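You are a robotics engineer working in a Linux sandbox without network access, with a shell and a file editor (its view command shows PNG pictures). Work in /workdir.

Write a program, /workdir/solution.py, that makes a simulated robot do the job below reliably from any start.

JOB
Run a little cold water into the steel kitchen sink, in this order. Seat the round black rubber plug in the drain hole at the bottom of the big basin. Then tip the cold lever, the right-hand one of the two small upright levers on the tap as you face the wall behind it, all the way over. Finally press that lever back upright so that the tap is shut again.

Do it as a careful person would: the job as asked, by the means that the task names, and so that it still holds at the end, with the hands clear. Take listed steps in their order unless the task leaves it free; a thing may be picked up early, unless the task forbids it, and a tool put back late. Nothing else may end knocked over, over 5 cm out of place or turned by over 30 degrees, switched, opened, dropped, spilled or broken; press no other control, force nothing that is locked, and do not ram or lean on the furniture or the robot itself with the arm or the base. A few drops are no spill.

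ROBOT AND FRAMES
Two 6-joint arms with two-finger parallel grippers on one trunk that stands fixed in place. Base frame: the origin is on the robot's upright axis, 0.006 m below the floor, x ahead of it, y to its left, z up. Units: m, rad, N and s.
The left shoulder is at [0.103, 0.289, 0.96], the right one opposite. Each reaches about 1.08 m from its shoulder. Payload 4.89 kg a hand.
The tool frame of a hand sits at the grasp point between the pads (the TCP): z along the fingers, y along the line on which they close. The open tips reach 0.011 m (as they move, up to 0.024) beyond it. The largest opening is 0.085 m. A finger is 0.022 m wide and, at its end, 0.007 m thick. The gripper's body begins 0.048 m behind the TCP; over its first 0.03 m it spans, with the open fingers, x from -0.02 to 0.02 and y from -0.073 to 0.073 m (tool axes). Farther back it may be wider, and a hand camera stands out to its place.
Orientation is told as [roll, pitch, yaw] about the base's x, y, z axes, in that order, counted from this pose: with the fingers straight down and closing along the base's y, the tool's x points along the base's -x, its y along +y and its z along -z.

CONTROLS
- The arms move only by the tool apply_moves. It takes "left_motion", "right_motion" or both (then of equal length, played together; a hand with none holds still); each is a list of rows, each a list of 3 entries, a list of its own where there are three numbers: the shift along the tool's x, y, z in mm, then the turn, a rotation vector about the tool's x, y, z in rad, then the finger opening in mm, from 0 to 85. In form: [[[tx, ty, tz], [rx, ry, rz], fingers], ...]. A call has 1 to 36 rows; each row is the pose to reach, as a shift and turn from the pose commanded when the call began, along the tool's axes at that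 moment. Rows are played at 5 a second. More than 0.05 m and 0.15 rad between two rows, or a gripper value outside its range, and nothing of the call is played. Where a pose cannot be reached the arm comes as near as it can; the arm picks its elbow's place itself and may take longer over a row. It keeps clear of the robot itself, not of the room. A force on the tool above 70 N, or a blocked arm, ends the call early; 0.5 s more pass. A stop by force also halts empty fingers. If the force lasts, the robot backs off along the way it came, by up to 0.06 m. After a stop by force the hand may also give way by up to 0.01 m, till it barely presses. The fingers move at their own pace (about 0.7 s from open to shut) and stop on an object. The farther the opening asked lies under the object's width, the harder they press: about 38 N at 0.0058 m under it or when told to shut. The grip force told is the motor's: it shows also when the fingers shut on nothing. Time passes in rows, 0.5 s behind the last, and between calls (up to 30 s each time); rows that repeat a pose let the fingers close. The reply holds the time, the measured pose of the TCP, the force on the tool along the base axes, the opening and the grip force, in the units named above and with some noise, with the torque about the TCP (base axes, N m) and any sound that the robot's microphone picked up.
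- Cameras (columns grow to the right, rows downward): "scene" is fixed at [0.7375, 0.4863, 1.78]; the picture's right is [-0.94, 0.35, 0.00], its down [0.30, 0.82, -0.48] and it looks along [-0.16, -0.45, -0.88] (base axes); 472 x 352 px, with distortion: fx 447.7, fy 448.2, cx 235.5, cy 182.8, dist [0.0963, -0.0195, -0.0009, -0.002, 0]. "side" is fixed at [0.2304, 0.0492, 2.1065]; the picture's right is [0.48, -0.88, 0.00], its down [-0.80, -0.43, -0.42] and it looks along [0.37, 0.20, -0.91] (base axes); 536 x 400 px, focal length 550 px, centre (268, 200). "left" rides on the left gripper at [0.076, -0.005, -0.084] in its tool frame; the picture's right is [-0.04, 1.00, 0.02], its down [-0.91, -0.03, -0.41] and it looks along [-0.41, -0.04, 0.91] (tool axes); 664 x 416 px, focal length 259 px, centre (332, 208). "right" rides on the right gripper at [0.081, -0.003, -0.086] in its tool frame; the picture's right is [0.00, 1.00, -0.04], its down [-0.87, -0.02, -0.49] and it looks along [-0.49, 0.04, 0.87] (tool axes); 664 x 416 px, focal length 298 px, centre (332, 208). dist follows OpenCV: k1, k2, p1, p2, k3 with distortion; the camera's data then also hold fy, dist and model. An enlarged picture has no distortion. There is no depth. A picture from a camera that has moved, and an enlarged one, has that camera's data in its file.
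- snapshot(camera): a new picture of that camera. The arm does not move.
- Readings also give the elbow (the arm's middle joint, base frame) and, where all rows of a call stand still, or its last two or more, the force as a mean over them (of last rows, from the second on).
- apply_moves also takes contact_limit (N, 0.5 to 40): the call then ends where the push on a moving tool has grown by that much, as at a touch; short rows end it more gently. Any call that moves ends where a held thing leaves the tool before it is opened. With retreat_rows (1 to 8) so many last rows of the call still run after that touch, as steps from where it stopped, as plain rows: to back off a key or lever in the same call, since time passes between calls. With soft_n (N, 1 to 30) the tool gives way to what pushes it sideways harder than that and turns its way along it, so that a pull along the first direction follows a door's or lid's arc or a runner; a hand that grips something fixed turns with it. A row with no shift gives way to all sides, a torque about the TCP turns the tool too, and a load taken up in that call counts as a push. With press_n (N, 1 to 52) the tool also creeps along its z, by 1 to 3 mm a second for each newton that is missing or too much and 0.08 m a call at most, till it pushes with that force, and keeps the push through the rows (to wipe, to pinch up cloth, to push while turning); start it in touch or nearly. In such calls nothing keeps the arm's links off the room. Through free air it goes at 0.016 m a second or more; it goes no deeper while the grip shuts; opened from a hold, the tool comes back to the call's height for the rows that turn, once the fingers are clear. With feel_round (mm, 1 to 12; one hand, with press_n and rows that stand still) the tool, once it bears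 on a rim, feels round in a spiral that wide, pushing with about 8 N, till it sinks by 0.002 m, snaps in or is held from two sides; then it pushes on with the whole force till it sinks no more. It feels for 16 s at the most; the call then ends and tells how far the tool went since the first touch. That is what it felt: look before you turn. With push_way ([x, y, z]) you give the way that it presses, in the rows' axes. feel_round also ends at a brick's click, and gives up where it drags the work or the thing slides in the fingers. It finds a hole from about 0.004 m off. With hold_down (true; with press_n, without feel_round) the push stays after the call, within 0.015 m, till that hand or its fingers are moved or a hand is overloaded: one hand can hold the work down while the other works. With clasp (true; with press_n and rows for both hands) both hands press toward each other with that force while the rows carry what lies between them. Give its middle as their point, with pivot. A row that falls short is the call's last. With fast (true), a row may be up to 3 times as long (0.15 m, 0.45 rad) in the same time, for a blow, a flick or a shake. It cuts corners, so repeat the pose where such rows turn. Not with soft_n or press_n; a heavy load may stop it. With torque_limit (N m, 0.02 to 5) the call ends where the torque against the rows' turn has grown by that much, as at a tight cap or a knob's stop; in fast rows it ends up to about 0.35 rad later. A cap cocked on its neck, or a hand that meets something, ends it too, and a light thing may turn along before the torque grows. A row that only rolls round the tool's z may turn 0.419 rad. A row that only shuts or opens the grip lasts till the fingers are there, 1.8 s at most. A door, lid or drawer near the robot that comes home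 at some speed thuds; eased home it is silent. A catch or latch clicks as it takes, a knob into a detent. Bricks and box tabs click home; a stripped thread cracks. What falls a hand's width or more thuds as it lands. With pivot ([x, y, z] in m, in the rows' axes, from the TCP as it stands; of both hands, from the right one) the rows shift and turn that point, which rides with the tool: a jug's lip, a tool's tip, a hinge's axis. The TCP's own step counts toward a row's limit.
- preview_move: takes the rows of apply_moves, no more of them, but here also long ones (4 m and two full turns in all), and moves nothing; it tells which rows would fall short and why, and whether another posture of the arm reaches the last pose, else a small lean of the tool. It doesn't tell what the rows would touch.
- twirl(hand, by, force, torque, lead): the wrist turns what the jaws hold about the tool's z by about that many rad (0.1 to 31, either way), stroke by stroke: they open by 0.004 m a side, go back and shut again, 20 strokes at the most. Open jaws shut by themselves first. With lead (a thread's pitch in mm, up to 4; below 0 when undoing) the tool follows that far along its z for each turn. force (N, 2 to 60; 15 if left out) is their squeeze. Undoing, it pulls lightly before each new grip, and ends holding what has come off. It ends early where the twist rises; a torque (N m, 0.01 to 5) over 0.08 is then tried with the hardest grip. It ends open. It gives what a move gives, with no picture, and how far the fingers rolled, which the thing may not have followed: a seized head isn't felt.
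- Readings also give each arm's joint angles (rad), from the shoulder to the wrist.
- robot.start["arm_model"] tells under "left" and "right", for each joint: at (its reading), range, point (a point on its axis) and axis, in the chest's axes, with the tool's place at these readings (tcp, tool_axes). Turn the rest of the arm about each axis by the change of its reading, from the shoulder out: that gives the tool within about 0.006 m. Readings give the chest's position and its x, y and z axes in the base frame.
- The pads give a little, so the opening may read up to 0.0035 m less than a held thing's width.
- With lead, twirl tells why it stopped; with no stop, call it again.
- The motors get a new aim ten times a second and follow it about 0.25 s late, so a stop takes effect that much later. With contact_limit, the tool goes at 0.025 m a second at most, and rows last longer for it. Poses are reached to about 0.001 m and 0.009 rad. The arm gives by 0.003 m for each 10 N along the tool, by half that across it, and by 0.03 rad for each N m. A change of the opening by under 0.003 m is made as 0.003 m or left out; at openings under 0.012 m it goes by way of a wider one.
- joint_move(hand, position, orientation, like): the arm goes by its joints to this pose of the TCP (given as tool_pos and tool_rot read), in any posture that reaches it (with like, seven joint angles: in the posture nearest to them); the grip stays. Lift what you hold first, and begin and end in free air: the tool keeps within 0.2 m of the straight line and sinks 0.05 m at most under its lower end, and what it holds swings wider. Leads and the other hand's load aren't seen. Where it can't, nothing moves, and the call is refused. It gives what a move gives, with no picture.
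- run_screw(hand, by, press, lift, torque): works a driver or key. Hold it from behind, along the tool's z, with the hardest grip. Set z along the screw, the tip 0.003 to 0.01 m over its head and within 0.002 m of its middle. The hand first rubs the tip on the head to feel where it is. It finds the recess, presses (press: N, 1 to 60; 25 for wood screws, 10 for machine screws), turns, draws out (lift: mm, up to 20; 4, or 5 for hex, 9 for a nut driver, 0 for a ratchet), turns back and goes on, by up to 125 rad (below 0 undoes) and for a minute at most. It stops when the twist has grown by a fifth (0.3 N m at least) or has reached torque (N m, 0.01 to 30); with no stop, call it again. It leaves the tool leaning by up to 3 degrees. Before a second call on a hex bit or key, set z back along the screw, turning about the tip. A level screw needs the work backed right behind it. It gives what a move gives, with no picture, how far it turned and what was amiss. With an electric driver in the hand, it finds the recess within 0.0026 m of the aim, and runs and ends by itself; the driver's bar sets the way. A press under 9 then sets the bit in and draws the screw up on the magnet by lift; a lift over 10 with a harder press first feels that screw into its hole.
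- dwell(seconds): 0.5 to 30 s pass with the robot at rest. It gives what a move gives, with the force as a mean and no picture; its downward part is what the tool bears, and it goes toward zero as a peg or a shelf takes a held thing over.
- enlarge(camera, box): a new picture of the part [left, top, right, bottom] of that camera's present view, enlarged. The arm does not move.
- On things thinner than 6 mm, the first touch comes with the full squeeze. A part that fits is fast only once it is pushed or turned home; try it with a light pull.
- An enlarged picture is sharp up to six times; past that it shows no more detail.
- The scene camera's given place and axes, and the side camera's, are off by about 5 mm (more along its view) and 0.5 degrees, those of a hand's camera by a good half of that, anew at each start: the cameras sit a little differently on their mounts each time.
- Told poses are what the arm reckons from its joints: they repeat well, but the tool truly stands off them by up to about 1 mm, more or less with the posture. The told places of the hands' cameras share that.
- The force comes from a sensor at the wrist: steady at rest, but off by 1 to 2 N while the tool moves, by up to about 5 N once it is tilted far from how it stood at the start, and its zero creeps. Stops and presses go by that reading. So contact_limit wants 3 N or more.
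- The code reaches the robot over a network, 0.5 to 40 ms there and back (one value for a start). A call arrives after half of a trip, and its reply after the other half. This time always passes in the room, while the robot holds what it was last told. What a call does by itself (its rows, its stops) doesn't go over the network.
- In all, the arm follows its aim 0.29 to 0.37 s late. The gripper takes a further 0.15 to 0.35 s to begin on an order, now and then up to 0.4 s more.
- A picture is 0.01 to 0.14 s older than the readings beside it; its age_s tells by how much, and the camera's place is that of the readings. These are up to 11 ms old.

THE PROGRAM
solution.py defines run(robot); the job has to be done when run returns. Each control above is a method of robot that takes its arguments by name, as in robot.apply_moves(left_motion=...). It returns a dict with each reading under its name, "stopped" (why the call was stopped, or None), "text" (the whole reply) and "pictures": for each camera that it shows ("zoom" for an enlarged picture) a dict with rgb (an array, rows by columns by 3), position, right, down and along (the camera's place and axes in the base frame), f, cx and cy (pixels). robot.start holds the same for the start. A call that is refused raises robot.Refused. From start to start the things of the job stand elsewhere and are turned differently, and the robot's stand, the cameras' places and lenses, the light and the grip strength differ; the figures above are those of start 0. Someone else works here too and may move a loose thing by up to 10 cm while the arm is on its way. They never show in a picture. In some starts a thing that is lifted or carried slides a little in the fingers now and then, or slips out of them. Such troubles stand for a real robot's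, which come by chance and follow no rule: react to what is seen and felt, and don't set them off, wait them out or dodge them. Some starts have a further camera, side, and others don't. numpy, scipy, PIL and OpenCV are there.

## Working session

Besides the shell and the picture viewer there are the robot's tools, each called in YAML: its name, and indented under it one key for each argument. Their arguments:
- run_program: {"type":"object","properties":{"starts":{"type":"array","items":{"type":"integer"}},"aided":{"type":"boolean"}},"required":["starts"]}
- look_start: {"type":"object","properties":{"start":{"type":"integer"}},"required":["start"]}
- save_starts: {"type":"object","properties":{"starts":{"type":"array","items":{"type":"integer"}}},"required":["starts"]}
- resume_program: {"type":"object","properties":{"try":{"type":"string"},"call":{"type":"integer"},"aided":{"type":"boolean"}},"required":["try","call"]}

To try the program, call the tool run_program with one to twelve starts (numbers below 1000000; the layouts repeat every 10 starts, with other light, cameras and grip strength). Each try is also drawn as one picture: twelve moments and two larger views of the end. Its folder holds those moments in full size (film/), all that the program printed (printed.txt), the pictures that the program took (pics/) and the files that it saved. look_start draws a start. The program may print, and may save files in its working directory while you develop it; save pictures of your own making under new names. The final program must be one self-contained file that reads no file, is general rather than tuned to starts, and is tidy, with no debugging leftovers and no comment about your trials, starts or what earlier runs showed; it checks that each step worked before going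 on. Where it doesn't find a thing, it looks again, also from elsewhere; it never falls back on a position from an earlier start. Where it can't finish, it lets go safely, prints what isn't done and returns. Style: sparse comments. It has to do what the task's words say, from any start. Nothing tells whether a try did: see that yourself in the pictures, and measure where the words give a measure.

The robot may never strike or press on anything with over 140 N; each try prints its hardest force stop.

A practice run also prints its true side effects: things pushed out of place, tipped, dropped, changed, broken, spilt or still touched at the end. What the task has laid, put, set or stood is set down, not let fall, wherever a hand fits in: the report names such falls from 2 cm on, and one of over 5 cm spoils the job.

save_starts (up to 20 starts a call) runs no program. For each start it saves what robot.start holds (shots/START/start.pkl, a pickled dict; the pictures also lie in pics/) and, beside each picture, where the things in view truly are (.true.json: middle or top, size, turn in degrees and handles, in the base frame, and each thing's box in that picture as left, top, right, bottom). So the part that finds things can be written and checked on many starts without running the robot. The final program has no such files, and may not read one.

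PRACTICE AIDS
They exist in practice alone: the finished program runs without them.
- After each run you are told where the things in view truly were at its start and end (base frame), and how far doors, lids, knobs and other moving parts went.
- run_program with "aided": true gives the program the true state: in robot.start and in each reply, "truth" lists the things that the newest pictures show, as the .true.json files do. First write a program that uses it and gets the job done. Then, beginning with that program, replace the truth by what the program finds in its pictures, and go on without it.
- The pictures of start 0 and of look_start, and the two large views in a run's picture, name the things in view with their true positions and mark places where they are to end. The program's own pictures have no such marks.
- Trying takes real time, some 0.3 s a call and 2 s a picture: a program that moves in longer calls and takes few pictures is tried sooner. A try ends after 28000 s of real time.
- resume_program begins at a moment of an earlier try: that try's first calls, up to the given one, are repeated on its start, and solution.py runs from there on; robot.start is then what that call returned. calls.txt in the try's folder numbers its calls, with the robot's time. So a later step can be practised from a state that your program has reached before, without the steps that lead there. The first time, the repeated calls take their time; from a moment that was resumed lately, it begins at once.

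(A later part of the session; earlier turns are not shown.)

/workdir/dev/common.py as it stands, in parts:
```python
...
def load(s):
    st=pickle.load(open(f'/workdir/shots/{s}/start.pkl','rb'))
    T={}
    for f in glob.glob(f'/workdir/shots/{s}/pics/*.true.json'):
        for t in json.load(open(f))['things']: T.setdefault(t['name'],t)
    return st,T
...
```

run_program:
  starts: [70,71,72,73,74,75,76,77,78,79,83,89]
  aided: true

```text
start 70: the program ran to its end; ended at 72 s after 51 calls; force stops 0; side effects: none; picture: runs/019_start70/film.png
truly, at the start (base frame, m): sink plug middle [0.546, 0.19, 0.891], turned 160.0 degrees; kitchen plug hole top [0.64, -0.055, 0.744], turned -85.0 degrees; cold tap lever middle [0.858, 0.085, 0.954], turned to 0.0 degrees (shut 0.0, open 75.0); kitchen tap spout middle [0.819, 0.071, 1.124], turned to 0.0 degrees (shut -35.0, open 20.0); dish brush middle [0.898, -0.198, 1.025], turned -86.0 degrees; sponge middle [0.914, -0.088, 0.921]; hot tap lever middle [0.853, 0.15, 0.954], turned to 0.0 degrees (shut 0.0, open 75.0); microwave door middle [0.68, -0.526, 1.297], turned to 0.0 degrees (shut 0.0, open 96.0)
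truly, at the end (base frame, m): sink plug middle [0.639, -0.055, 0.756], turned 158.0 degrees; kitchen plug hole top [0.64, -0.055, 0.744], turned -85.0 degrees; cold tap lever middle [0.858, 0.085, 0.954], turned to -0.0 degrees (shut 0.0, open 75.0); kitchen tap spout middle [0.819, 0.071, 1.124], turned to 0.0 degrees (shut -35.0, open 20.0); hot tap lever middle [0.853, 0.15, 0.954], turned to 0.0 degrees (shut 0.0, open 75.0); microwave door middle [0.68, -0.526, 1.297], turned to 0.0 degrees (shut 0.0, open 96.0); sponge middle [0.914, -0.088, 0.921]; dish brush middle [0.898, -0.198, 1.025], turned -86.0 degrees; dish cloth middle [0.931, 0.115, 0.907], its own corners [[0.852, 0.193, 0.9], [0.882, 0.021, 0.897], [0.99, 0.032, 0.915], [0.972, 0.211, 0.916]], 55% lying open
truly, parts that move: cold tap lever turns from 0 (shut) to 75 (open) degrees: 0 at the start, 0 to 75 on the way, -0 at the end; kitchen tap spout turns from -35 (shut) to 20 (open) degrees: 0 at the start, 0 to 0 on the way, 0 at the end; hot tap lever turns from 0 (shut) to 75 (open) degrees: 0 at the start, 0 to 0 on the way, 0 at the end; microwave door turns from 0 (shut) to 96 (open) degrees: 0 at the start, 0 to 0 on the way, 0 at the end; sink cupboard door turns from 0 (shut) to 105 (open) degrees: 0 at the start, 0 to 0 on the way, 0 at the end; back plate knob turns from 0 (shut) to 210 (open) degrees: 0 at the start, 0 to 0 on the way, 0 at the end; front plate knob turns from 0 (shut) to 210 (open) degrees: 0 at the start, 0 to 0 on the way, 0 at the end

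start 71: the program ran to its end; ended at 76 s after 51 calls; force stops 0; side effects: none; picture: runs/019_start71/film.png
truly, at the start (base frame, m): sink plug middle [0.588, 0.175, 0.894], turned -80.0 degrees; kitchen plug hole top [0.625, -0.095, 0.747], turned -97.0 degrees; cold tap lever middle [0.867, -0.002, 0.957], turned to 0.0 degrees (shut 0.0, open 75.0); kitchen tap spout middle [0.826, -0.008, 1.127], turned to 0.0 degrees (shut -35.0, open 20.0); back plate knob middle [0.44, 0.453, 0.859], turned to 0.0 degrees (shut 0.0, open 210.0); hot tap lever middle [0.874, 0.063, 0.957], turned to 0.0 degrees (shut 0.0, open 75.0)
truly, at the end (base frame, m): sink plug middle [0.624, -0.094, 0.759], turned -80.0 degrees; kitchen plug hole top [0.625, -0.095, 0.747], turned -97.0 degrees; cold tap lever middle [0.867, -0.002, 0.957], turned to -0.0 degrees (shut 0.0, open 75.0); kitchen tap spout middle [0.826, -0.008, 1.127], turned to 0.0 degrees (shut -35.0, open 20.0); hot tap lever middle [0.874, 0.063, 0.957], turned to 0.0 degrees (shut 0.0, open 75.0); sponge middle [0.886, -0.183, 0.924]; dish cloth middle [0.944, 0.013, 0.91], its own corners [[0.882, 0.105, 0.903], [0.876, -0.069, 0.9], [0.985, -0.081, 0.918], [1.003, 0.099, 0.918]], 55% lying open; dish brush middle [0.889, -0.296, 1.028], turned -65.0 degrees
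truly, parts that move: cold tap lever turns from 0 (shut) to 75 (open) degrees: 0 at the start, 0 to 75 on the way, -0 at the end; kitchen tap spout turns from -35 (shut) to 20 (open) degrees: 0 at the start, 0 to 0 on the way, 0 at the end; back plate knob turns from 0 (shut) to 210 (open) degrees: 0 at the start, 0 to 0 on the way, 0 at the end; hot tap lever turns from 0 (shut) to 75 (open) degrees: 0 at the start, 0 to 0 on the way, 0 at the end; sink cupboard door turns from 0 (shut) to 105 (open) degrees: 0 at the start, 0 to 0 on the way, 0 at the end

start 72: the program ran to its end; ended at 97 s after 70 calls; force stops 0; side effects: none; picture: runs/019_start72/film.png
truly, at the start (base frame, m): sink plug middle [0.619, 0.095, 0.896], turned -164.0 degrees; kitchen plug hole top [0.665, -0.166, 0.749], turned -96.0 degrees; cold tap lever middle [0.906, -0.069, 0.959], turned to 0.0 degrees (shut 0.0, open 75.0); back plate knob middle [0.471, 0.378, 0.861], turned to 0.0 degrees (shut 0.0, open 210.0); front plate knob middle [0.479, 0.457, 0.862], turned to 0.0 degrees (shut 0.0, open 210.0); kitchen tap spout middle [0.865, -0.076, 1.129], turned to 0.0 degrees (shut -35.0, open 20.0); dish brush middle [0.93, -0.364, 1.03], turned -71.0 degrees; hob timer knob middle [0.49, 0.568, 0.862], turned to 0.0 degrees (shut 0.0, open 270.0); sponge middle [0.928, -0.25, 0.926]; hot tap lever middle [0.912, -0.005, 0.959], turned to 0.0 degrees (shut 0.0, open 75.0)
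truly, at the end (base frame, m): sink plug middle [0.664, -0.166, 0.761], turned -164.0 degrees; kitchen plug hole top [0.665, -0.166, 0.749], turned -96.0 degrees; cold tap lever middle [0.906, -0.069, 0.959], turned to -0.0 degrees (shut 0.0, open 75.0); kitchen tap spout middle [0.865, -0.076, 1.129], turned to 0.0 degrees (shut -35.0, open 20.0); hot tap lever middle [0.912, -0.005, 0.959], turned to 0.0 degrees (shut 0.0, open 75.0); sponge middle [0.928, -0.25, 0.926]; dish cloth middle [0.982, -0.053, 0.912], its own corners [[0.919, 0.038, 0.905], [0.916, -0.137, 0.902], [1.025, -0.146, 0.92], [1.04, 0.034, 0.921]], 55% lying open; dish brush middle [0.93, -0.364, 1.03], turned -71.0 degrees
truly, parts that move: cold tap lever turns from 0 (shut) to 75 (open) degrees: 0 at the start, 0 to 75 on the way, -0 at the end; back plate knob turns from 0 (shut) to 210 (open) degrees: 0 at the start, 0 to 0 on the way, 0 at the end; front plate knob turns from 0 (shut) to 210 (open) degrees: 0 at the start, 0 to 0 on the way, 0 at the end; kitchen tap spout turns from -35 (shut) to 20 (open) degrees: 0 at the start, 0 to 0 on the way, 0 at the end; hob timer knob turns from 0 (shut) to 270 (open) degrees: 0 at the start, 0 to 0 on the way, 0 at the end; hot tap lever turns from 0 (shut) to 75 (open) degrees: 0 at the start, 0 to 0 on the way, 0 at the end; sink cupboard door turns from 0 (shut) to 105 (open) degrees: 0 at the start, 0 to 0 on the way, 0 at the end

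start 73: the program ran to its end; ended at 77 s after 51 calls; force stops 0; side effects: none; picture: runs/019_start73/film.png
truly, at the start (base frame, m): sink plug middle [0.715, 0.129, 0.896], turned -94.0 degrees; kitchen plug hole top [0.632, -0.125, 0.748], turned -94.0 degrees; cold tap lever middle [0.869, -0.022, 0.959], turned to 0.0 degrees (shut 0.0, open 75.0); back plate knob middle [0.422, 0.414, 0.861], turned to 0.0 degrees (shut 0.0, open 210.0); front plate knob middle [0.428, 0.492, 0.862], turned to 0.0 degrees (shut 0.0, open 210.0); kitchen tap spout middle [0.829, -0.029, 1.128], turned to 0.0 degrees (shut -35.0, open 20.0); hot tap lever middle [0.874, 0.043, 0.959], turned to 0.0 degrees (shut 0.0, open 75.0); dish brush middle [0.826, -0.28, 1.03], turned -81.0 degrees; hob timer knob middle [0.436, 0.603, 0.862], turned to 0.0 degrees (shut 0.0, open 270.0)
truly, at the end (base frame, m): sink plug middle [0.631, -0.126, 0.761], turned -94.0 degrees; kitchen plug hole top [0.632, -0.125, 0.748], turned -94.0 degrees; cold tap lever middle [0.869, -0.022, 0.959], turned to 0.0 degrees (shut 0.0, open 75.0); kitchen tap spout middle [0.829, -0.029, 1.128], turned to 0.0 degrees (shut -35.0, open 20.0); hot tap lever middle [0.874, 0.043, 0.959], turned to 0.0 degrees (shut 0.0, open 75.0); dish brush middle [0.826, -0.28, 1.03], turned -81.0 degrees; sponge middle [0.897, -0.201, 0.926]; dish cloth middle [0.946, -0.003, 0.912], its own corners [[0.88, 0.086, 0.904], [0.882, -0.089, 0.902], [0.991, -0.095, 0.919], [1.001, 0.085, 0.92]], 55% lying open
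truly, parts that move: cold tap lever turns from 0 (shut) to 75 (open) degrees: 0 at the start, 0 to 75 on the way, 0 at the end; back plate knob turns from 0 (shut) to 210 (open) degrees: 0 at the start, 0 to 0 on the way, 0 at the end; front plate knob turns from 0 (shut) to 210 (open) degrees: 0 at the start, 0 to 0 on the way, 0 at the end; kitchen tap spout turns from -35 (shut) to 20 (open) degrees: 0 at the start, 0 to 0 on the way, 0 at the end; hot tap lever turns from 0 (shut) to 75 (open) degrees: 0 at the start, 0 to 0 on the way, 0 at the end; hob timer knob turns from 0 (shut) to 270 (open) degrees: 0 at the start, 0 to 0 on the way, 0 at the end; sink cupboard door turns from 0 (shut) to 105 (open) degrees: 0 at the start, 0 to 0 on the way, 0 at the end

start 74: the program ran to its end; ended at 72 s after 51 calls; force stops 0; side effects: none; picture: runs/019_start74/film.png
truly, at the start (base frame, m): sink plug middle [0.691, 0.248, 0.898], turned 54.0 degrees; kitchen plug hole top [0.608, -0.007, 0.751], turned -94.0 degrees; cold tap lever middle [0.845, 0.096, 0.961], turned to 0.0 degrees (shut 0.0, open 75.0); kitchen tap spout middle [0.805, 0.089, 1.131], turned to 0.0 degrees (shut -35.0, open 20.0); hot tap lever middle [0.85, 0.161, 0.961], turned to 0.0 degrees (shut 0.0, open 75.0); dish brush middle [0.809, -0.184, 1.032], turned -133.0 degrees; microwave door middle [0.571, -0.479, 1.304], turned to 0.0 degrees (shut 0.0, open 96.0)
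truly, at the end (base frame, m): sink plug middle [0.608, -0.007, 0.763], turned 54.0 degrees; kitchen plug hole top [0.608, -0.007, 0.751], turned -94.0 degrees; cold tap lever middle [0.845, 0.096, 0.961], turned to -0.0 degrees (shut 0.0, open 75.0); kitchen tap spout middle [0.805, 0.089, 1.131], turned to 0.0 degrees (shut -35.0, open 20.0); hot tap lever middle [0.85, 0.161, 0.961], turned to 0.0 degrees (shut 0.0, open 75.0); microwave door middle [0.571, -0.479, 1.304], turned to 0.0 degrees (shut 0.0, open 96.0); dish brush middle [0.809, -0.184, 1.032], turned -133.0 degrees; sponge middle [0.872, -0.083, 0.928]; dish cloth middle [0.922, 0.115, 0.914], its own corners [[0.856, 0.204, 0.907], [0.858, 0.03, 0.904], [0.967, 0.023, 0.922], [0.977, 0.203, 0.922]], 55% lying open
truly, parts that move: cold tap lever turns from 0 (shut) to 75 (open) degrees: 0 at the start, 0 to 75 on the way, -0 at the end; kitchen tap spout turns from -35 (shut) to 20 (open) degrees: 0 at the start, 0 to 0 on the way, 0 at the end; hot tap lever turns from 0 (shut) to 75 (open) degrees: 0 at the start, 0 to 0 on the way, 0 at the end; microwave door turns from 0 (shut) to 96 (open) degrees: 0 at the start, 0 to 0 on the way, 0 at the end; sink cupboard door turns from 0 (shut) to 105 (open) degrees: 0 at the start, 0 to 0 on the way, 0 at the end

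start 75: the program ran to its end; ended at 74 s after 56 calls; force stops 0; side effects: none; picture: runs/019_start75/film.png
truly, at the start (base frame, m): sink plug middle [0.754, 0.116, 0.898], turned 94.0 degrees; kitchen plug hole top [0.663, -0.139, 0.751], turned -90.0 degrees; cold tap lever middle [0.894, -0.02, 0.961], turned to 0.0 degrees (shut 0.0, open 75.0); kitchen tap spout middle [0.854, -0.03, 1.131], turned to 0.0 degrees (shut -35.0, open 20.0); back plate knob middle [0.42, 0.386, 0.863], turned to 0.0 degrees (shut 0.0, open 210.0); dish brush middle [0.91, -0.311, 1.032], turned -93.0 degrees; microwave door middle [0.658, -0.612, 1.304], turned to 0.0 degrees (shut 0.0, open 96.0)
truly, at the end (base frame, m): sink plug middle [0.665, -0.14, 0.763], turned 94.0 degrees; kitchen plug hole top [0.663, -0.139, 0.751], turned -90.0 degrees; cold tap lever middle [0.894, -0.02, 0.961], turned to -0.0 degrees (shut 0.0, open 75.0); kitchen tap spout middle [0.854, -0.03, 1.131], turned to 0.0 degrees (shut -35.0, open 20.0); hot tap lever middle [0.894, 0.045, 0.961], turned to 0.0 degrees (shut 0.0, open 75.0); microwave door middle [0.658, -0.612, 1.304], turned to 0.0 degrees (shut 0.0, open 96.0); sponge middle [0.933, -0.197, 0.928]; dish cloth middle [0.969, 0.003, 0.914], its own corners [[0.897, 0.088, 0.907], [0.911, -0.086, 0.904], [1.02, -0.085, 0.922], [1.019, 0.095, 0.922]], 55% lying open; dish brush middle [0.91, -0.311, 1.032], turned -93.0 degrees
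truly, parts that move: cold tap lever turns from 0 (shut) to 75 (open) degrees: 0 at the start, 0 to 75 on the way, -0 at the end; kitchen tap spout turns from -35 (shut) to 20 (open) degrees: 0 at the start, 0 to 0 on the way, 0 at the end; back plate knob turns from 0 (shut) to 210 (open) degrees: 0 at the start, 0 to 0 on the way, 0 at the end; microwave door turns from 0 (shut) to 96 (open) degrees: 0 at the start, 0 to 0 on the way, 0 at the end; hot tap lever turns from 0 (shut) to 75 (open) degrees: 0 at the start, 0 to 0 on the way, 0 at the end; sink cupboard door turns from 0 (shut) to 105 (open) degrees: 0 at the start, 0 to 0 on the way, 0 at the end

start 76: the program ran to its end; ended at 74 s after 51 calls; force stops 0; side effects: none; picture: runs/019_start76/film.png
truly, at the start (base frame, m): sink plug middle [0.712, 0.183, 0.906], turned 167.0 degrees; kitchen plug hole top [0.695, -0.082, 0.759], turned -83.0 degrees; cold tap lever middle [0.909, 0.065, 0.969], turned to 0.0 degrees (shut 0.0, open 75.0); back plate knob middle [0.389, 0.409, 0.871], turned to 0.0 degrees (shut 0.0, open 210.0); front plate knob middle [0.379, 0.487, 0.872], turned to 0.0 degrees (shut 0.0, open 210.0); kitchen tap spout middle [0.87, 0.05, 1.139], turned to 0.0 degrees (shut -35.0, open 20.0)
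truly, at the end (base frame, m): sink plug middle [0.697, -0.083, 0.771], turned 167.0 degrees; kitchen plug hole top [0.695, -0.082, 0.759], turned -83.0 degrees; cold tap lever middle [0.909, 0.065, 0.969], turned to -0.0 degrees (shut 0.0, open 75.0); kitchen tap spout middle [0.87, 0.05, 1.139], turned to 0.0 degrees (shut -35.0, open 20.0); hot tap lever middle [0.901, 0.129, 0.969], turned to 0.0 degrees (shut 0.0, open 75.0); sponge middle [0.97, -0.107, 0.936]; dish cloth middle [0.98, 0.097, 0.922], its own corners [[0.899, 0.172, 0.915], [0.934, 0.001, 0.912], [1.042, 0.015, 0.93], [1.018, 0.194, 0.931]], 55% lying open; dish brush middle [1.03, -0.183, 1.04], turned -95.0 degrees
truly, parts that move: cold tap lever turns from 0 (shut) to 75 (open) degrees: 0 at the start, 0 to 75 on the way, -0 at the end; back plate knob turns from 0 (shut) to 210 (open) degrees: 0 at the start, 0 to 0 on the way, 0 at the end; front plate knob turns from 0 (shut) to 210 (open) degrees: 0 at the start, 0 to 0 on the way, 0 at the end; kitchen tap spout turns from -35 (shut) to 20 (open) degrees: 0 at the start, 0 to 0 on the way, 0 at the end; hot tap lever turns from 0 (shut) to 75 (open) degrees: 0 at the start, 0 to 0 on the way, 0 at the end; sink cupboard door turns from 0 (shut) to 105 (open) degrees: 0 at the start, 0 to 0 on the way, 0 at the end

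start 77: the program ran to its end; ended at 75 s after 51 calls; force stops 0; side effects: none; picture: runs/019_start77/film.png
truly, at the start (base frame, m): sink plug middle [0.917, 0.54, 0.896], turned -83.0 degrees; kitchen plug hole top [0.857, 0.28, 0.748], turned -92.0 degrees; cold tap lever middle [1.091, 0.391, 0.959], turned to 0.0 degrees (shut 0.0, open 75.0); back plate knob middle [0.632, 0.813, 0.861], turned to 0.0 degrees (shut 0.0, open 210.0)
truly, at the end (base frame, m): sink plug middle [0.857, 0.279, 0.761], turned -82.0 degrees; kitchen plug hole top [0.857, 0.28, 0.748], turned -92.0 degrees; cold tap lever middle [1.091, 0.391, 0.959], turned to -0.0 degrees (shut 0.0, open 75.0); kitchen tap spout middle [1.051, 0.382, 1.128], turned to -0.0 degrees (shut -35.0, open 20.0); hot tap lever middle [1.094, 0.456, 0.959], turned to 0.0 degrees (shut 0.0, open 75.0); sponge middle [1.124, 0.212, 0.926]; dish brush middle [1.1, 0.107, 1.03], turned -86.0 degrees; dish cloth middle [1.167, 0.412, 0.912], its own corners [[1.098, 0.499, 0.904], [1.106, 0.325, 0.902], [1.215, 0.322, 0.919], [1.22, 0.502, 0.92]], 55% lying open
truly, parts that move: cold tap lever turns from 0 (shut) to 75 (open) degrees: 0 at the start, 0 to 75 on the way, -0 at the end; back plate knob turns from 0 (shut) to 210 (open) degrees: 0 at the start, 0 to 0 on the way, 0 at the end; kitchen tap spout turns from -35 (shut) to 20 (open) degrees: 0 at the start, 0 to 0 on the way, -0 at the end; hot tap lever turns from 0 (shut) to 75 (open) degrees: 0 at the start, 0 to 0 on the way, 0 at the end; sink cupboard door turns from 0 (shut) to 105 (open) degrees: 0 at the start, 0 to 0 on the way, 0 at the end

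start 78: the program ran to its end; ended at 84 s after 63 calls; force stops 0; side effects: none; picture: runs/019_start78/film.png
truly, at the start (base frame, m): sink plug middle [0.785, 0.111, 0.903], turned -73.0 degrees; kitchen plug hole top [0.75, -0.134, 0.755], turned -97.0 degrees; cold tap lever middle [0.992, -0.042, 0.965], turned to 0.0 degrees (shut 0.0, open 75.0); back plate knob middle [0.569, 0.416, 0.868], turned to 0.0 degrees (shut 0.0, open 210.0); microwave door middle [0.691, -0.603, 1.308], turned to 0.0 degrees (shut 0.0, open 96.0); front plate knob middle [0.578, 0.494, 0.869], turned to 0.0 degrees (shut 0.0, open 210.0)
truly, at the end (base frame, m): sink plug middle [0.75, -0.134, 0.768], turned -72.0 degrees; kitchen plug hole top [0.75, -0.134, 0.755], turned -97.0 degrees; cold tap lever middle [0.992, -0.042, 0.965], turned to -0.0 degrees (shut 0.0, open 75.0); kitchen tap spout middle [0.952, -0.047, 1.135], turned to 0.0 degrees (shut -35.0, open 20.0); hot tap lever middle [1.0, 0.022, 0.965], turned to 0.0 degrees (shut 0.0, open 75.0); microwave door middle [0.691, -0.603, 1.308], turned to 0.0 degrees (shut 0.0, open 96.0); sponge middle [1.011, -0.223, 0.933]; dish cloth middle [1.07, -0.028, 0.919], its own corners [[1.008, 0.065, 0.911], [1.002, -0.11, 0.909], [1.11, -0.121, 0.926], [1.13, 0.058, 0.927]], 55% lying open; dish brush middle [1.019, -0.329, 1.037], turned -98.0 degrees
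truly, parts that move: cold tap lever turns from 0 (shut) to 75 (open) degrees: 0 at the start, 0 to 75 on the way, -0 at the end; back plate knob turns from 0 (shut) to 210 (open) degrees: 0 at the start, 0 to 0 on the way, 0 at the end; microwave door turns from 0 (shut) to 96 (open) degrees: 0 at the start, 0 to 0 on the way, 0 at the end; front plate knob turns from 0 (shut) to 210 (open) degrees: 0 at the start, 0 to 0 on the way, 0 at the end; kitchen tap spout turns from -35 (shut) to 20 (open) degrees: 0 at the start, 0 to 0 on the way, 0 at the end; hot tap lever turns from 0 (shut) to 75 (open) degrees: 0 at the start, 0 to 0 on the way, 0 at the end; sink cupboard door turns from 0 (shut) to 105 (open) degrees: 0 at the start, 0 to 0 on the way, 0 at the end

start 79: the program ran to its end; ended at 74 s after 51 calls; force stops 0; side effects: none; picture: runs/019_start79/film.png
truly, at the start (base frame, m): sink plug middle [0.595, 0.127, 0.906], turned -81.0 degrees; kitchen plug hole top [0.661, -0.14, 0.758], turned -93.0 degrees; cold tap lever middle [0.895, -0.03, 0.969], turned to 0.0 degrees (shut 0.0, open 75.0); kitchen tap spout middle [0.855, -0.038, 1.138], turned to 0.0 degrees (shut -35.0, open 20.0); back plate knob middle [0.438, 0.394, 0.871], turned to 0.0 degrees (shut 0.0, open 210.0); dish brush middle [0.898, -0.319, 1.04], turned -97.0 degrees; front plate knob middle [0.442, 0.473, 0.872], turned to 0.0 degrees (shut 0.0, open 210.0)
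truly, at the end (base frame, m): sink plug middle [0.659, -0.14, 0.771], turned -82.0 degrees; kitchen plug hole top [0.661, -0.14, 0.758], turned -93.0 degrees; cold tap lever middle [0.895, -0.03, 0.969], turned to -0.0 degrees (shut 0.0, open 75.0); kitchen tap spout middle [0.855, -0.038, 1.138], turned to 0.0 degrees (shut -35.0, open 20.0); hot tap lever middle [0.898, 0.035, 0.969], turned to 0.0 degrees (shut 0.0, open 75.0); microwave door middle [0.637, -0.612, 1.311], turned to 0.0 degrees (shut 0.0, open 96.0); sponge middle [0.927, -0.209, 0.936]; dish cloth middle [0.971, -0.01, 0.922], its own corners [[0.903, 0.078, 0.914], [0.91, -0.097, 0.912], [1.019, -0.1, 0.929], [1.025, 0.08, 0.93]], 55% lying open; dish brush middle [0.898, -0.319, 1.04], turned -97.0 degrees
truly, parts that move: cold tap lever turns from 0 (shut) to 75 (open) degrees: 0 at the start, 0 to 75 on the way, -0 at the end; kitchen tap spout turns from -35 (shut) to 20 (open) degrees: 0 at the start, 0 to 0 on the way, 0 at the end; back plate knob turns from 0 (shut) to 210 (open) degrees: 0 at the start, 0 to 0 on the way, 0 at the end; front plate knob turns from 0 (shut) to 210 (open) degrees: 0 at the start, 0 to 0 on the way, 0 at the end; microwave door turns from 0 (shut) to 96 (open) degrees: 0 at the start, 0 to 0 on the way, 0 at the end; hot tap lever turns from 0 (shut) to 75 (open) degrees: 0 at the start, 0 to 0 on the way, 0 at the end; sink cupboard door turns from 0 (shut) to 105 (open) degrees: 0 at the start, 0 to 0 on the way, 0 at the end

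start 83: the program ran to its end; ended at 73 s after 51 calls; force stops 0; side effects: none; picture: runs/019_start83/film.png
truly, at the start (base frame, m): sink plug middle [0.668, 0.182, 0.889], turned -94.0 degrees; kitchen plug hole top [0.585, -0.072, 0.742], turned -94.0 degrees; cold tap lever middle [0.823, 0.032, 0.952], turned to 0.0 degrees (shut 0.0, open 75.0); back plate knob middle [0.376, 0.467, 0.854], turned to 0.0 degrees (shut 0.0, open 210.0); kitchen tap spout middle [0.782, 0.024, 1.122], turned to 0.0 degrees (shut -35.0, open 20.0); dish brush middle [0.779, -0.227, 1.023], turned -81.0 degrees; hot tap lever middle [0.827, 0.097, 0.952], turned to 0.0 degrees (shut 0.0, open 75.0); microwave door middle [0.55, -0.544, 1.295], turned to 0.0 degrees (shut 0.0, open 96.0); front plate knob middle [0.381, 0.546, 0.855], turned to 0.0 degrees (shut 0.0, open 210.0)
truly, at the end (base frame, m): sink plug middle [0.585, -0.073, 0.754], turned -95.0 degrees; kitchen plug hole top [0.585, -0.072, 0.742], turned -94.0 degrees; cold tap lever middle [0.823, 0.032, 0.952], turned to -0.0 degrees (shut 0.0, open 75.0); kitchen tap spout middle [0.782, 0.024, 1.122], turned to 0.0 degrees (shut -35.0, open 20.0); hot tap lever middle [0.827, 0.097, 0.952], turned to 0.0 degrees (shut 0.0, open 75.0); microwave door middle [0.55, -0.544, 1.295], turned to 0.0 degrees (shut 0.0, open 96.0); dish brush middle [0.779, -0.227, 1.023], turned -81.0 degrees; sponge middle [0.85, -0.148, 0.919]; dish cloth middle [0.899, 0.05, 0.905], its own corners [[0.833, 0.139, 0.898], [0.836, -0.035, 0.895], [0.944, -0.041, 0.913], [0.955, 0.139, 0.914]], 55% lying open
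truly, parts that move: cold tap lever turns from 0 (shut) to 75 (open) degrees: 0 at the start, 0 to 75 on the way, -0 at the end; back plate knob turns from 0 (shut) to 210 (open) degrees: 0 at the start, 0 to 0 on the way, 0 at the end; kitchen tap spout turns from -35 (shut) to 20 (open) degrees: 0 at the start, 0 to 0 on the way, 0 at the end; hot tap lever turns from 0 (shut) to 75 (open) degrees: 0 at the start, 0 to 0 on the way, 0 at the end; microwave door turns from 0 (shut) to 96 (open) degrees: 0 at the start, 0 to 0 on the way, 0 at the end; front plate knob turns from 0 (shut) to 210 (open) degrees: 0 at the start, 0 to 0 on the way, 0 at the end; sink cupboard door turns from 0 (shut) to 105 (open) degrees: 0 at the start, 0 to 0 on the way, 0 at the end

start 89: the program ran to its end; ended at 4 s after 2 calls; force stops 0; side effects: none; picture: runs/019_start89/film.png
truly, at the start (base frame, m): sink plug middle [0.52, 0.681, 0.902], turned -81.0 degrees; kitchen plug hole top [0.585, 0.414, 0.755], turned -93.0 degrees; cold tap lever middle [0.82, 0.524, 0.965], turned to 0.0 degrees (shut 0.0, open 75.0); microwave door middle [0.562, -0.059, 1.308], turned to 0.0 degrees (shut 0.0, open 96.0); back plate knob middle [0.362, 0.948, 0.867], turned to 0.0 degrees (shut 0.0, open 210.0)
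truly, at the end (base frame, m): sink plug middle [0.52, 0.681, 0.902], turned -81.0 degrees; kitchen plug hole top [0.585, 0.414, 0.755], turned -93.0 degrees; cold tap lever middle [0.82, 0.524, 0.965], turned to 0.0 degrees (shut 0.0, open 75.0); microwave door middle [0.562, -0.059, 1.308], turned to 0.0 degrees (shut 0.0, open 96.0)
truly, parts that move: cold tap lever turns from 0 (shut) to 75 (open) degrees: 0 at the start, 0 to 0 on the way, 0 at the end; microwave door turns from 0 (shut) to 96 (open) degrees: 0 at the start, 0 to 0 on the way, 0 at the end; back plate knob turns from 0 (shut) to 210 (open) degrees: 0 at the start, 0 to 0 on the way, 0 at the end
Not done: seat the plug, tip the cold lever over, shut the tap (the arm was held up on its way).
```

```bash
cd /workdir && cat runs/019_start89/log.txt; cat runs/019_start89/calls.txt | cut -c1-400; python - <<'P'
import pickle
s=pickle.load(open('/workdir/shots/89/start.pkl','rb'))
print(s['text'][:900])
P
```

```text
  2.2 locate_sink r [-0.2806 -0.3795  0.5003] F [0.1, -0.1, -0.5] 0.0851  
  4.0 locate_sink l [-0.4355  0.2191  0.4114] F [-0.2, 0.4, -0.1] 0.0851  ['left hand out of reach, approached as far as the arm can: row 5 (row 5: the arm would meet']
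END ['seat the plug', 'tip the cold lever over', 'shut the tap'] [ 0.584   0.412   0.7513 -0.0349  0.      0.      0.      0.      0.      0.    ]
1 2.2 s apply_moves
2 4.0 s apply_moves
time_s: 0.0
left_tool_pos: [0.1619, 0.8018, 1.2282]
left_tool_rot: [-0.002, 0.0, 0.0]
left_contact_force: [0.0, 0.0, 0.0]
left_ft_torque: [0.0, 0.0, 0.0]
left_opening: 0.0851
left_finger_force: 0.0
left_joint angles: [-1.656, -0.255, 0.0, 1.569, 1.312, 1.571, -1.656]
left_elbow: [0.076, 0.3139, 1.3712]
right_tool_pos: [0.3863, 0.0393, 1.1349]
right_tool_rot: [0.0, 0.0, -0.002]
right_contact_force: [0.0, 0.0, 0.0]
right_ft_torque: [0.0, 0.0, 0.0]
right_opening: 0.0851
right_finger_force: 0.1
right_joint angles: [0.714, 0.131, 0.0, 1.452, 1.581, 1.571, 0.714]
right_elbow: [0.0969, -0.379, 1.381]
chest position: [0.0003, -0.0, 0.96]
chest axes: [[1.0, -0.0004, 0.0], [0.0004, 1.0, 0.0], [0.0, 0.0, 1.0]]
```

View /workdir/runs/019_start89/film.png

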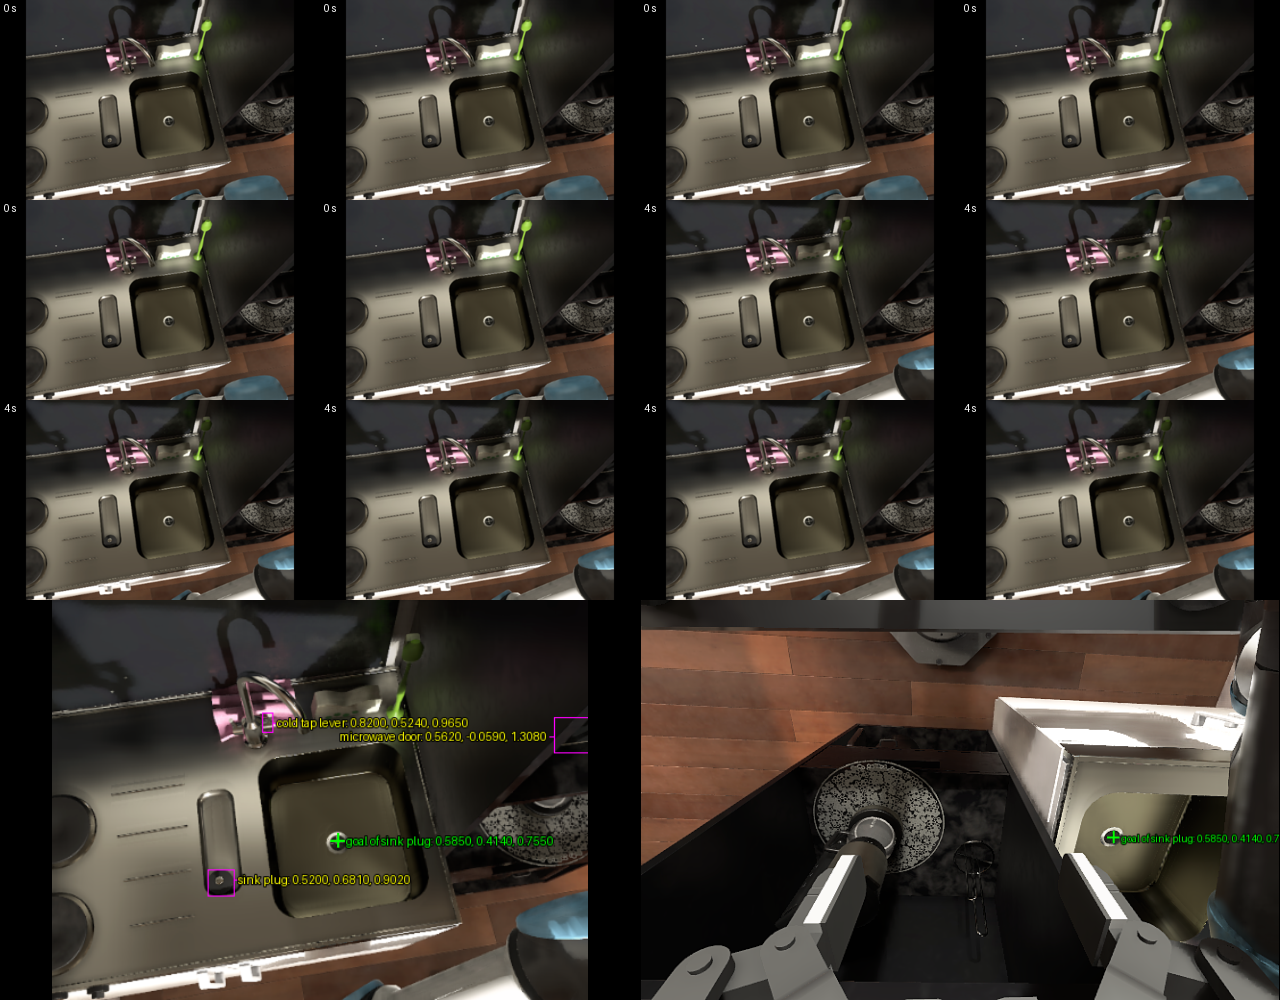

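```bash
cd /workdir && for s in 72 75 78; do echo == $s; grep -E "PLUG|STEP|OVER|PREVIEW|place_plug|pick_plug" runs/019_start$s/log.txt | cut -c1-210; done
```

```text
== 72
PLUG 7 [-0.0727  0.2557  0.1324] [0.05 0.01 1.  ] 0.59 knoberr [ 1.   0.5 -2.1] tilt 0
STEP grasp (array([ 0.,  0., -1.]), array([-1.,  0.,  0.]), np.float64(0.064))
  25.3 pick_plug l [-0.072   0.2559  0.2661] F [0.9, -0.1, 0.8] 0.0405  
PLUG 8 [-0.0705  0.2555  0.1295] [ 0.06 -0.04  1.  ] 0.67 knoberr [ 3.2 -0.8 -5. ] tilt 0
  26.7 pick_plug l [-0.0695  0.2547  0.2034] F [0.9, -0.4, 0.4] 0.0405  
PLUG 9 [-0.0692  0.2564  0.1305] [ 0.11 -0.01  0.99] 0.68 knoberr [ 5.7  0.4 -4. ] tilt 0
  29.8 pick_plug l [-0.0669  0.256   0.1641] F [0.4, -0.2, 0.7] 0.0405  
  31.2 pick_plug l [-0.0666  0.256   0.1658] F [1.0, -1.0, 3.3] 0.0175  
STEP pick_plug True 
  35.5 place_plug l [0.0004 0.0003 0.0477] F [0.0, -0.4, 0.3] 0.0175  
  41.0 place_plug l [ 0.0007 -0.0002  0.0311] F [0.1, 0.0, 1.4] 0.0175 stopped in row 23 (left hand): the force on the tool changed by as much as  
  42.3 place_plug l [0.0003 0.0006 0.0304] F [0.2, -0.3, 0.7] 0.04  
  43.4 place_plug l [0.0008 0.0012 0.0896] F [0.4, -0.4, 0.0] 0.04  
STEP place_plug True 
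STEP plug_is_seated False ((array([-0.0042,  0.0013,  0.    ]), np.float64(0.8304759662266317)), array([-0.004,  0.   ,  0.012]))
PLUG 12 [-0.0056 -0.0001 -0.0012] [ 0.11 -0.01  0.99] 0.73 knoberr [ 1.4 -0.1 -0.7] tilt 0
STEP grasp (array([ 0.,  0., -1.]), array([-1.,  0.,  0.]), np.float64(0.068))
  49.6 pick_plug l [-0.0029  0.0002  0.1315] F [0.6, -0.3, 0.4] 0.0405  
PLUG 13 [-0.0041 -0.     -0.0032] [0.11 0.   0.99] 0.81 knoberr [ 3.   0.  -2.7] tilt 0
  51.0 pick_plug l [-0.0014  0.0001  0.07  ] F [0.0, -0.3, 0.8] 0.0405  
PLUG 14 [-0.0038  0.0007  0.0002] [ 0.07 -0.    1.  ] 0.75 knoberr [2.6 0.7 0.7] tilt 0
  54.1 pick_plug l [-0.0019  0.0008  0.0334] F [0.2, -0.6, 0.5] 0.0405  
  55.6 pick_plug l [-0.0023 -0.0002  0.0334] F [0.2, -3.1, 0.8] 0.0175  
STEP pick_plug True 
  56.7 place_plug l [0.0004 0.0006 0.0484] F [0.3, 0.1, -0.2] 0.0175  
  61.9 place_plug l [0.0009 0.     0.0338] F [-0.1, 0.4, 2.1] 0.0175 stopped in row 23 (left hand): the force on the tool changed by as much as  
  63.2 place_plug l [0.0001 0.0009 0.033 ] F [0.3, 0.0, 0.9] 0.04  
  64.4 place_plug l [0.0002 0.0022 0.0923] F [0.4, -0.5, -0.5] 0.04  
STEP place_plug True 
STEP plug_is_seated True ((array([-0.0011,  0.0013,  0.    ]), np.float64(0.8159834975757816)), array([-0.001,  0.   ,  0.012]))
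STEP seen_lever_angle 3 0.0
STEP push_lever (np.int64(75), True) 
STEP push_lever (np.int64(0), True) 
STEP seen_lever_angle 3 -0.0
STEP plug_is_seated True ((array([-0.0013,  0.0007,  0.    ]), np.float64(0.8071869362081986)), array([-0.001,  0.   ,  0.012]))
== 75
PLUG 7 [0.1019 0.2508 0.1384] [0.16 0.06 0.99] 0.41 knoberr [17.  -3.   4.5] tilt 0
PLUG 8 [-0.0009  0.0063  0.0015] [ 0.07 -0.01  1.  ] 0.29 knoberr [ -88.5 -248.6 -132.1] tilt 0
PLUG 10 [0.0847 0.2543 0.137 ] [0.02 0.02 1.  ] 0.54 knoberr [-3.1 -0.3  3.5] tilt 0
STEP grasp (array([ 0.,  0., -1.]), array([-1.,  0.,  0.]), np.float64(0.055))
  25.4 pick_plug l [0.0851 0.255  0.271 ] F [-0.2, -0.4, 0.2] 0.0401  
PLUG 11 [0.0883 0.2562 0.1329] [ 0.04 -0.02  1.  ] 0.66 knoberr [ 0.8  0.7 -0.6] tilt 0
  26.5 pick_plug l [0.0892 0.2558 0.2067] F [-0.3, -0.3, 0.7] 0.0401  
PLUG 12 [0.0882 0.2558 0.1337] [ 0.   -0.04  1.  ] 0.59 knoberr [-0.1 -0.1  0.1] tilt 0
  29.5 pick_plug l [0.0884 0.2546 0.1677] F [-0.1, 0.1, 0.6] 0.0401  
  30.9 pick_plug l [0.0884 0.2547 0.1676] F [-0.2, 0.5, 0.8] 0.0177  
STEP pick_plug True 
  35.3 place_plug l [-0.0001 -0.0002  0.048 ] F [0.4, 0.0, -0.2] 0.0177  
  40.6 place_plug l [ 0.0003 -0.0005  0.0325] F [0.7, -0.5, 0.6] 0.0177 stopped in row 23 (left hand): the force on the tool changed by as much as  
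  41.8 place_plug l [-0.0001  0.0009  0.0315] F [0.1, -0.2, 0.5] 0.0394  
  42.8 place_plug l [-0.0002  0.001   0.0905] F [0.2, -0.1, 0.0] 0.0394  
STEP place_plug True 
STEP plug_is_seated True ((array([ 0.0002, -0.0004,  0.    ]), np.float64(0.7670655336728416)), array([ 0.002, -0.001,  0.012]))
STEP seen_lever_angle 0 0.0
STEP push_lever (np.int64(75), True) 
STEP push_lever (np.int64(0), True) 
STEP seen_lever_angle 0 -0.0
STEP plug_is_seated True ((array([ 0.0009, -0.0009,  0.    ]), np.float64(0.7664247404203305)), array([ 0.002, -0.001,  0.012]))
== 78
PLUG 7 [0.0036 0.2478 0.1338] [ 0.05 -0.04  1.  ] 0.76 knoberr [-0.1  0.7 -0.2] tilt 0
STEP grasp (array([ 0.,  0., -1.]), array([-1.,  0.,  0.]), np.float64(0.065))
  24.4 pick_plug l [0.0042 0.2463 0.2676] F [-0.1, 0.0, 0.0] 0.0399  
PLUG 8 [0.0036 0.2479 0.1335] [ 0.06 -0.04  1.  ] 0.74 knoberr [ 0.3  0.9 -0.5] tilt 0
  25.8 pick_plug l [0.0051 0.2465 0.2071] F [0.1, 0.1, 0.2] 0.0399  
PLUG 9 [0.0034 0.2717 0.1381] [-0.03  0.07  1.  ] 0.21 knoberr [-56.8  20.    4.2] tilt 0
STEP pick_plug False 
PLUG 11 [0.0582 0.2615 0.1362] [0.04 0.01 1.  ] 0.59 knoberr [-2.3  1.7  2.3] tilt 0
STEP grasp (array([ 0.,  0., -1.]), array([-1.,  0.,  0.]), np.float64(0.067))
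  32.2 pick_plug l [0.059  0.2607 0.2704] F [-0.6, 0.0, 0.0] 0.0395  
PLUG 12 [0.0618 0.262  0.1328] [ 0.04 -0.    1.  ] 0.75 knoberr [ 1.3  1.6 -1.1] tilt 0
  33.6 pick_plug l [0.0626 0.2613 0.2066] F [0.2, 0.0, 0.4] 0.0395  
PLUG 13 [0.0616 0.2616 0.1334] [0.02 0.01 1.  ] 0.68 knoberr [ 0.8  1.6 -0.5] tilt 0
  36.7 pick_plug l [0.062  0.2613 0.1674] F [-0.1, -0.4, 0.6] 0.0395  
  38.2 pick_plug l [0.0619 0.2612 0.1674] F [-0.4, -0.5, 0.5] 0.0175  
STEP pick_plug True 
  42.7 place_plug l [-0.0003 -0.0008  0.0481] F [0.2, -0.2, 0.2] 0.0175  
  48.0 place_plug l [ 0.0006 -0.0012  0.031 ] F [-3.1, 1.6, 25.6] 0.0175  
  50.2 place_plug l [ 0.0006 -0.0012  0.031 ] F [0.2, -0.1, 0.0] 0.0399  
  51.3 place_plug l [-0.0007 -0.0005  0.0756] F [0.2, 0.0, -0.5] 0.0403  
STEP place_plug True 
STEP plug_is_seated True ((array([ 0.0002, -0.0002,  0.    ]), np.float64(0.78764742179638)), array([0.   , 0.   , 0.013]))
STEP seen_lever_angle 0 0.0
STEP push_lever (np.int64(75), True) 
STEP push_lever (np.int64(0), True) 
STEP seen_lever_angle 0 -0.0
STEP plug_is_seated True ((array([ 0.0013, -0.0002,  0.    ]), np.float64(0.8080978677670402)), array([0.   , 0.   , 0.013]))
```

```bash
cd /workdir/dev && cat model.py; cat t5.py; cat common.py | head -60; cat stands.py
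```

```text
from common import *
from scipy.optimize import least_squares
DOWN=np.diag([-1.,1,-1])
AM=load(0)[0]['arm_model']; CH=np.array([0,0,.96])
def fk(q,side='left'):
    m=AM[side];R=np.eye(3);t=np.zeros(3);pts=[];axs=[]
    for i,j in enumerate([0,1,3,4,5,6]):
        p=np.array(m['point'][j]);a=np.array(m['axis'][j])
        pts.append(R@p+t+CH);axs.append(R@a)
        Q=Rot.from_rotvec(a*(q[i]-m['at'][j])).as_matrix()
        t=t+R@(p-Q@p);R=R@Q
    return R@m['tcp']+t+CH,R@np.array(m['tool_axes']).T,pts,axs
def ik(p,R,q0=None,side='left'):
    q0=np.delete(AM[side]['at'],2) if q0 is None else q0
    def f(q):
        a,B,_,_=fk(q,side);return np.r_[a-p,.3*Rot.from_matrix(B@R.T).as_rotvec()]
    r=least_squares(f,q0,max_nfev=60);return r.x,np.linalg.norm(r.fun)
def seg(a,b,r,n=8): return [(*(np.array(a)+(np.array(b)-a)*t),r) for t in np.linspace(0,1,n)]
def hand(gap=.026):
    S=[]
    for s in(-1,1):
        for x in(-.01,.01):
            S+=seg((x,s*(gap/2+.02),-.028),(x,s*.058,-.085),.01,6)
    S+=seg((0,0,-.09),(0,0,-.26),.04)
    for y in(-.012,.012): S+=seg((-.048,y,-.095),(-.048,y,-.11),.016,2)
    S+=[(.08,0,-.098,.024)]+seg((.04,0,-.12),(.07,0,-.1),.008,3)
    return np.array(S)
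def arm(q,side='left'):
    _,_,P,A=fk(q,side)
    S=seg(P[3]+A[1]*.03,P[4]-A[1]*.01,.045)+seg(P[4]-A[4]*.02,P[4]+A[4]*.1,.045)+seg(P[2],P[3],.045,16)+seg(P[2],P[2]-A[1]*.15,.062)+seg(P[1],P[2]-A[1]*.13,.06)
    return np.array(S)
PIV=np.array([.230,.153,.2075])
def spout(az=0.83):
    d=np.array([-np.cos(az),-np.sin(az),0]);R=.067
    S=seg((0,0,.03),(0,0,.163),.009,20)+seg((0,0,-.06),(0,0,.012),.021)+seg((0,-.035,0),(0,.035,0),.012)
    S+=[(*(d*R*(1-np.cos(t))+[0,0,.163+R*np.sin(t)]),.009) for t in np.linspace(0,np.pi,30)]+seg(d*2*R+[0,0,.163],d*2*R+[0,0,.138],.011)
    S+=seg((0,.034,.01),(-.004,.04,.043),.0045)
    S=np.array(S);S[:,:3]+=PIV;return S
SP=spout()
def box(P,lo,hi):
    d=np.maximum(np.array(lo)-P,P-hi);return np.linalg.norm(np.maximum(d,0),axis=1)+np.minimum(d.max(1),0)
def clear(S):
    P,r=S[:,:3],S[:,3]
    o={'tap':(np.linalg.norm(P[:,None]-SP[:,:3],axis=2)-SP[:,3]).min(1)}
    q=np.abs(P[:,:2])-[.126,.11];basin=np.linalg.norm(np.maximum(q,0),axis=1)+np.minimum(q.max(1),0)-.05
    rim=np.hypot(np.maximum(-basin,0),np.maximum(P[:,2]-.15,0))
    o['counter']=np.maximum(box(P,[-.235,-.205,-1],[.37,.8,.15]),np.minimum(rim,P[:,2]))
    o['shelf']=box(P,[-.09,-.8,-1],[.4,-.21,1.2]);o['wall']=np.minimum(.365-P[:,0],.8-P[:,1])
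    o['stuff']=np.minimum(box(P,[.25,-.135,.14],[.29,.02,.22]),box(P,[.22,-.2,.14],[.27,-.145,.42]))
    return {k:round(float((v-r).min()),3) for k,v in o.items()}
def place(H,p,R):
    H=H.copy();H[:,:3]=H[:,:3]@R.T+p;return H
STANDS=[(.64,-.06,5),(.68,.1,5),(.75,-.14,5),(.58,-.04,-7),(.66,-.2,-7),(.64,-.21,-4),(.74,.48,-4),(.62,.61,0),(.77,.46,0),(.59,.81,7),(.75,-.13,7),(.8,.28,7),(.86,.28,-2),(.75,-.134,-7),(.58,.41,-3)]
if __name__=='__main__':
    for yaw in(0,10,20,30):
        for tilt in(40,45,50,55):
            R=rot('z',-np.radians(yaw))@rot('y',-np.radians(tilt))@rot('z',-np.pi/2)@DOWN
            o=[]
            for al in(0,80):
                tip=PIV+[-.045*np.sin(np.radians(al)),-.04,.045*np.cos(np.radians(al))]
                p=tip+R[:,2]*(.01-.023)+R[:,1]*(.006 if al==0 else -.006)
                H=place(hand(),p,R);o.append(clear(H)['tap'])
            w=(np.linalg.norm(H[:,:2]-(PIV[:2]+[-.09,-.099]),axis=1)-H[:,3])[H[:,2]<PIV[2]+.17].min()
            bad=[];cl={}
            for x,y,t in STANDS:
                S=rot('z',np.radians(t));h=np.array([x,y,.75])
                q,e=ik(h+S@(PIV+[0,-.04,.05]),S@R)
                if e>1e-3:bad.append((x,y))
                A=arm(q);A[:,:3]=(A[:,:3]-h)@S
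                for k,v in clear(A).items():cl[k]=min(cl.get(k,9),v)
            print(yaw,tilt,o,'water',w.round(3),bad,cl,R[:,0].round(2),R[:,1].round(2))
from t2 import *
# coverage of grasps over the basin floor and clearance of the real arm there
ST=[(.64,-.06,5),(.66,-.2,-7),(.59,.81,7),(.86,.28,-2),(.75,-.134,-7),(.58,.41,-3)]
lim=np.delete(M.AM['left']['range'],2,0)
class J(m.Job):
    def __init__(s,st): s.S=rot('z',np.radians(st[2]));s.h=np.array([*st[:2],.755]);s.q0=M.ik(s.h+s.S@m.OVERVIEW[0],s.S@m.OVERVIEW[1])[0]
    def room(s,*P): return min(m.clearance(*pose,(np.array([.103,.289,.96])-s.h)@s.S) for pose in m.in_steps(P))
    def pose(s): return m.MIDWAY
    def reaches(s,*poses):
        q=s.q0;s.cl={}
        for p,R in path([m.MIDWAY,poses[0]],4)[1:]+list(poses[1:])+path([m.back_from(poses[2],.06),m.MIDWAY],4):
            q,e=M.ik(s.h+s.S@p,s.S@R,q)
            if e>1e-3 or (q<lim[:,0]).any() or (q>lim[:,1]).any(): return False
            A=M.arm(q);A[:,:3]=(A[:,:3]-s.h)@s.S
            for k,v in M.clear(np.vstack([A,M.place(M.hand(.04),p,R)])).items(): s.cl[k]=min(s.cl.get(k,9),v)
        return True
if __name__=='__main__':
  for st in ST:
    j=J(st);print(st)
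    for u in(.145,.1,0,-.1,-.145):
        o=[]
        for v in(.128,.08,0,-.08,-.128):
            p=np.array([u,v,0]);p*=.95 if m.outside(m.BASIN,p)>-.028 else 1
            g=j.best_grasp([(a,m.knob_pose(p,m.UP,R)) for a,R in m.HOLDS])
            o.append('%-16s'%('NONE' if not g else '%s %.3f'%min(j.cl.items(),key=lambda x:x[1])))
        print('  ',*o)
import pickle,json,glob,numpy as np,cv2
from scipy.spatial.transform import Rotation as Rot
def rot(axis,a): return Rot.from_euler(axis,a).as_matrix()
def load(s):
    st=pickle.load(open(f'/workdir/shots/{s}/start.pkl','rb'))
    T={}
    for f in glob.glob(f'/workdir/shots/{s}/pics/*.true.json'):
        for t in json.load(open(f))['things']: T.setdefault(t['name'],t)
    return st,T
def project(pic,P):
    d=np.asarray(P,float)-pic['position']; z=d@pic['along']
    x=(d@pic['right'])/z;y=(d@pic['down'])/z
    if 'dist' in pic:
        k1,k2,p1,p2,k3=pic['dist']; r2=x*x+y*y; g=1+r2*(k1+r2*(k2+r2*k3))
        x,y=x*g+2*p1*x*y+p2*(r2+2*x*x),y*g+p1*(r2+2*y*y)+2*p2*x*y
    return np.stack([pic['cx']+pic['f']*x,pic['cy']+pic.get('fy',pic['f'])*y],-1),z
def ray(pic,uv):
    d=pic['along']+pic['right']*(uv[0]-pic['cx'])/pic['f']+pic['down']*(uv[1]-pic['cy'])/pic['f']
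    return d/np.linalg.norm(d)
def tri(obs):
    A=np.zeros((3,3));b=np.zeros(3)
    for pic,uv in obs:
        d=ray(pic,uv);M=np.eye(3)-np.outer(d,d);A+=M;b+=M@pic['position']
    P=np.linalg.solve(A,b)
    return P,[np.round(project(p,P)[0]-uv,1) for p,uv in obs]
def frame(T):
    hole=np.array(T['kitchen plug hole']['top'])
    return hole,np.radians(T['kitchen plug hole']['yaw']+90)
def loadpic(f):
    p={k:(np.array(v) if isinstance(v,list) else v) for k,v in json.load(open(f[:-4]+'.json')).items()}
    p['rgb']=cv2.imread(f)[:,:,::-1].copy(); return p
import os
ALL=sorted(int(x) for x in os.listdir('/workdir/shots'))
YAW={0:4.95,1:-6.6,2:-5.8,3:-4.1,4:-4.1,5:-0.45,6:6.75,7:-2.25,8:-6.95,9:-2.55}
def frame2(s,T):
    return np.array(T['kitchen plug hole']['top']),np.radians(YAW[s%10])
def ortho(pic,h,th,w,ur,vr,res):
    u=np.arange(ur[1],ur[0],-res);v=np.arange(vr[1],vr[0],-res)
    P=np.stack(np.broadcast_arrays(u[:,None],v[None,:],w),-1)@rot('z',th).T+h
    uv,z=project(pic,P);uv=(uv-0.5).astype(np.float32)
    return cv2.remap(pic['rgb'],uv[...,0],uv[...,1],cv2.INTER_LINEAR)
from common import *
import os,collections
D=collections.defaultdict(list)
for s in sorted(int(x) for x in os.listdir('../shots')):
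    st,T=load(s); 
    if 'kitchen plug hole' not in T: print(s,'nohole'); continue
    h,th=frame(T)
    D[(s%10,round(h[0],2),round(h[1],2),round(np.degrees(th)))].append(s)
for k in sorted(D): print([float(x) for x in k],D[k])
```

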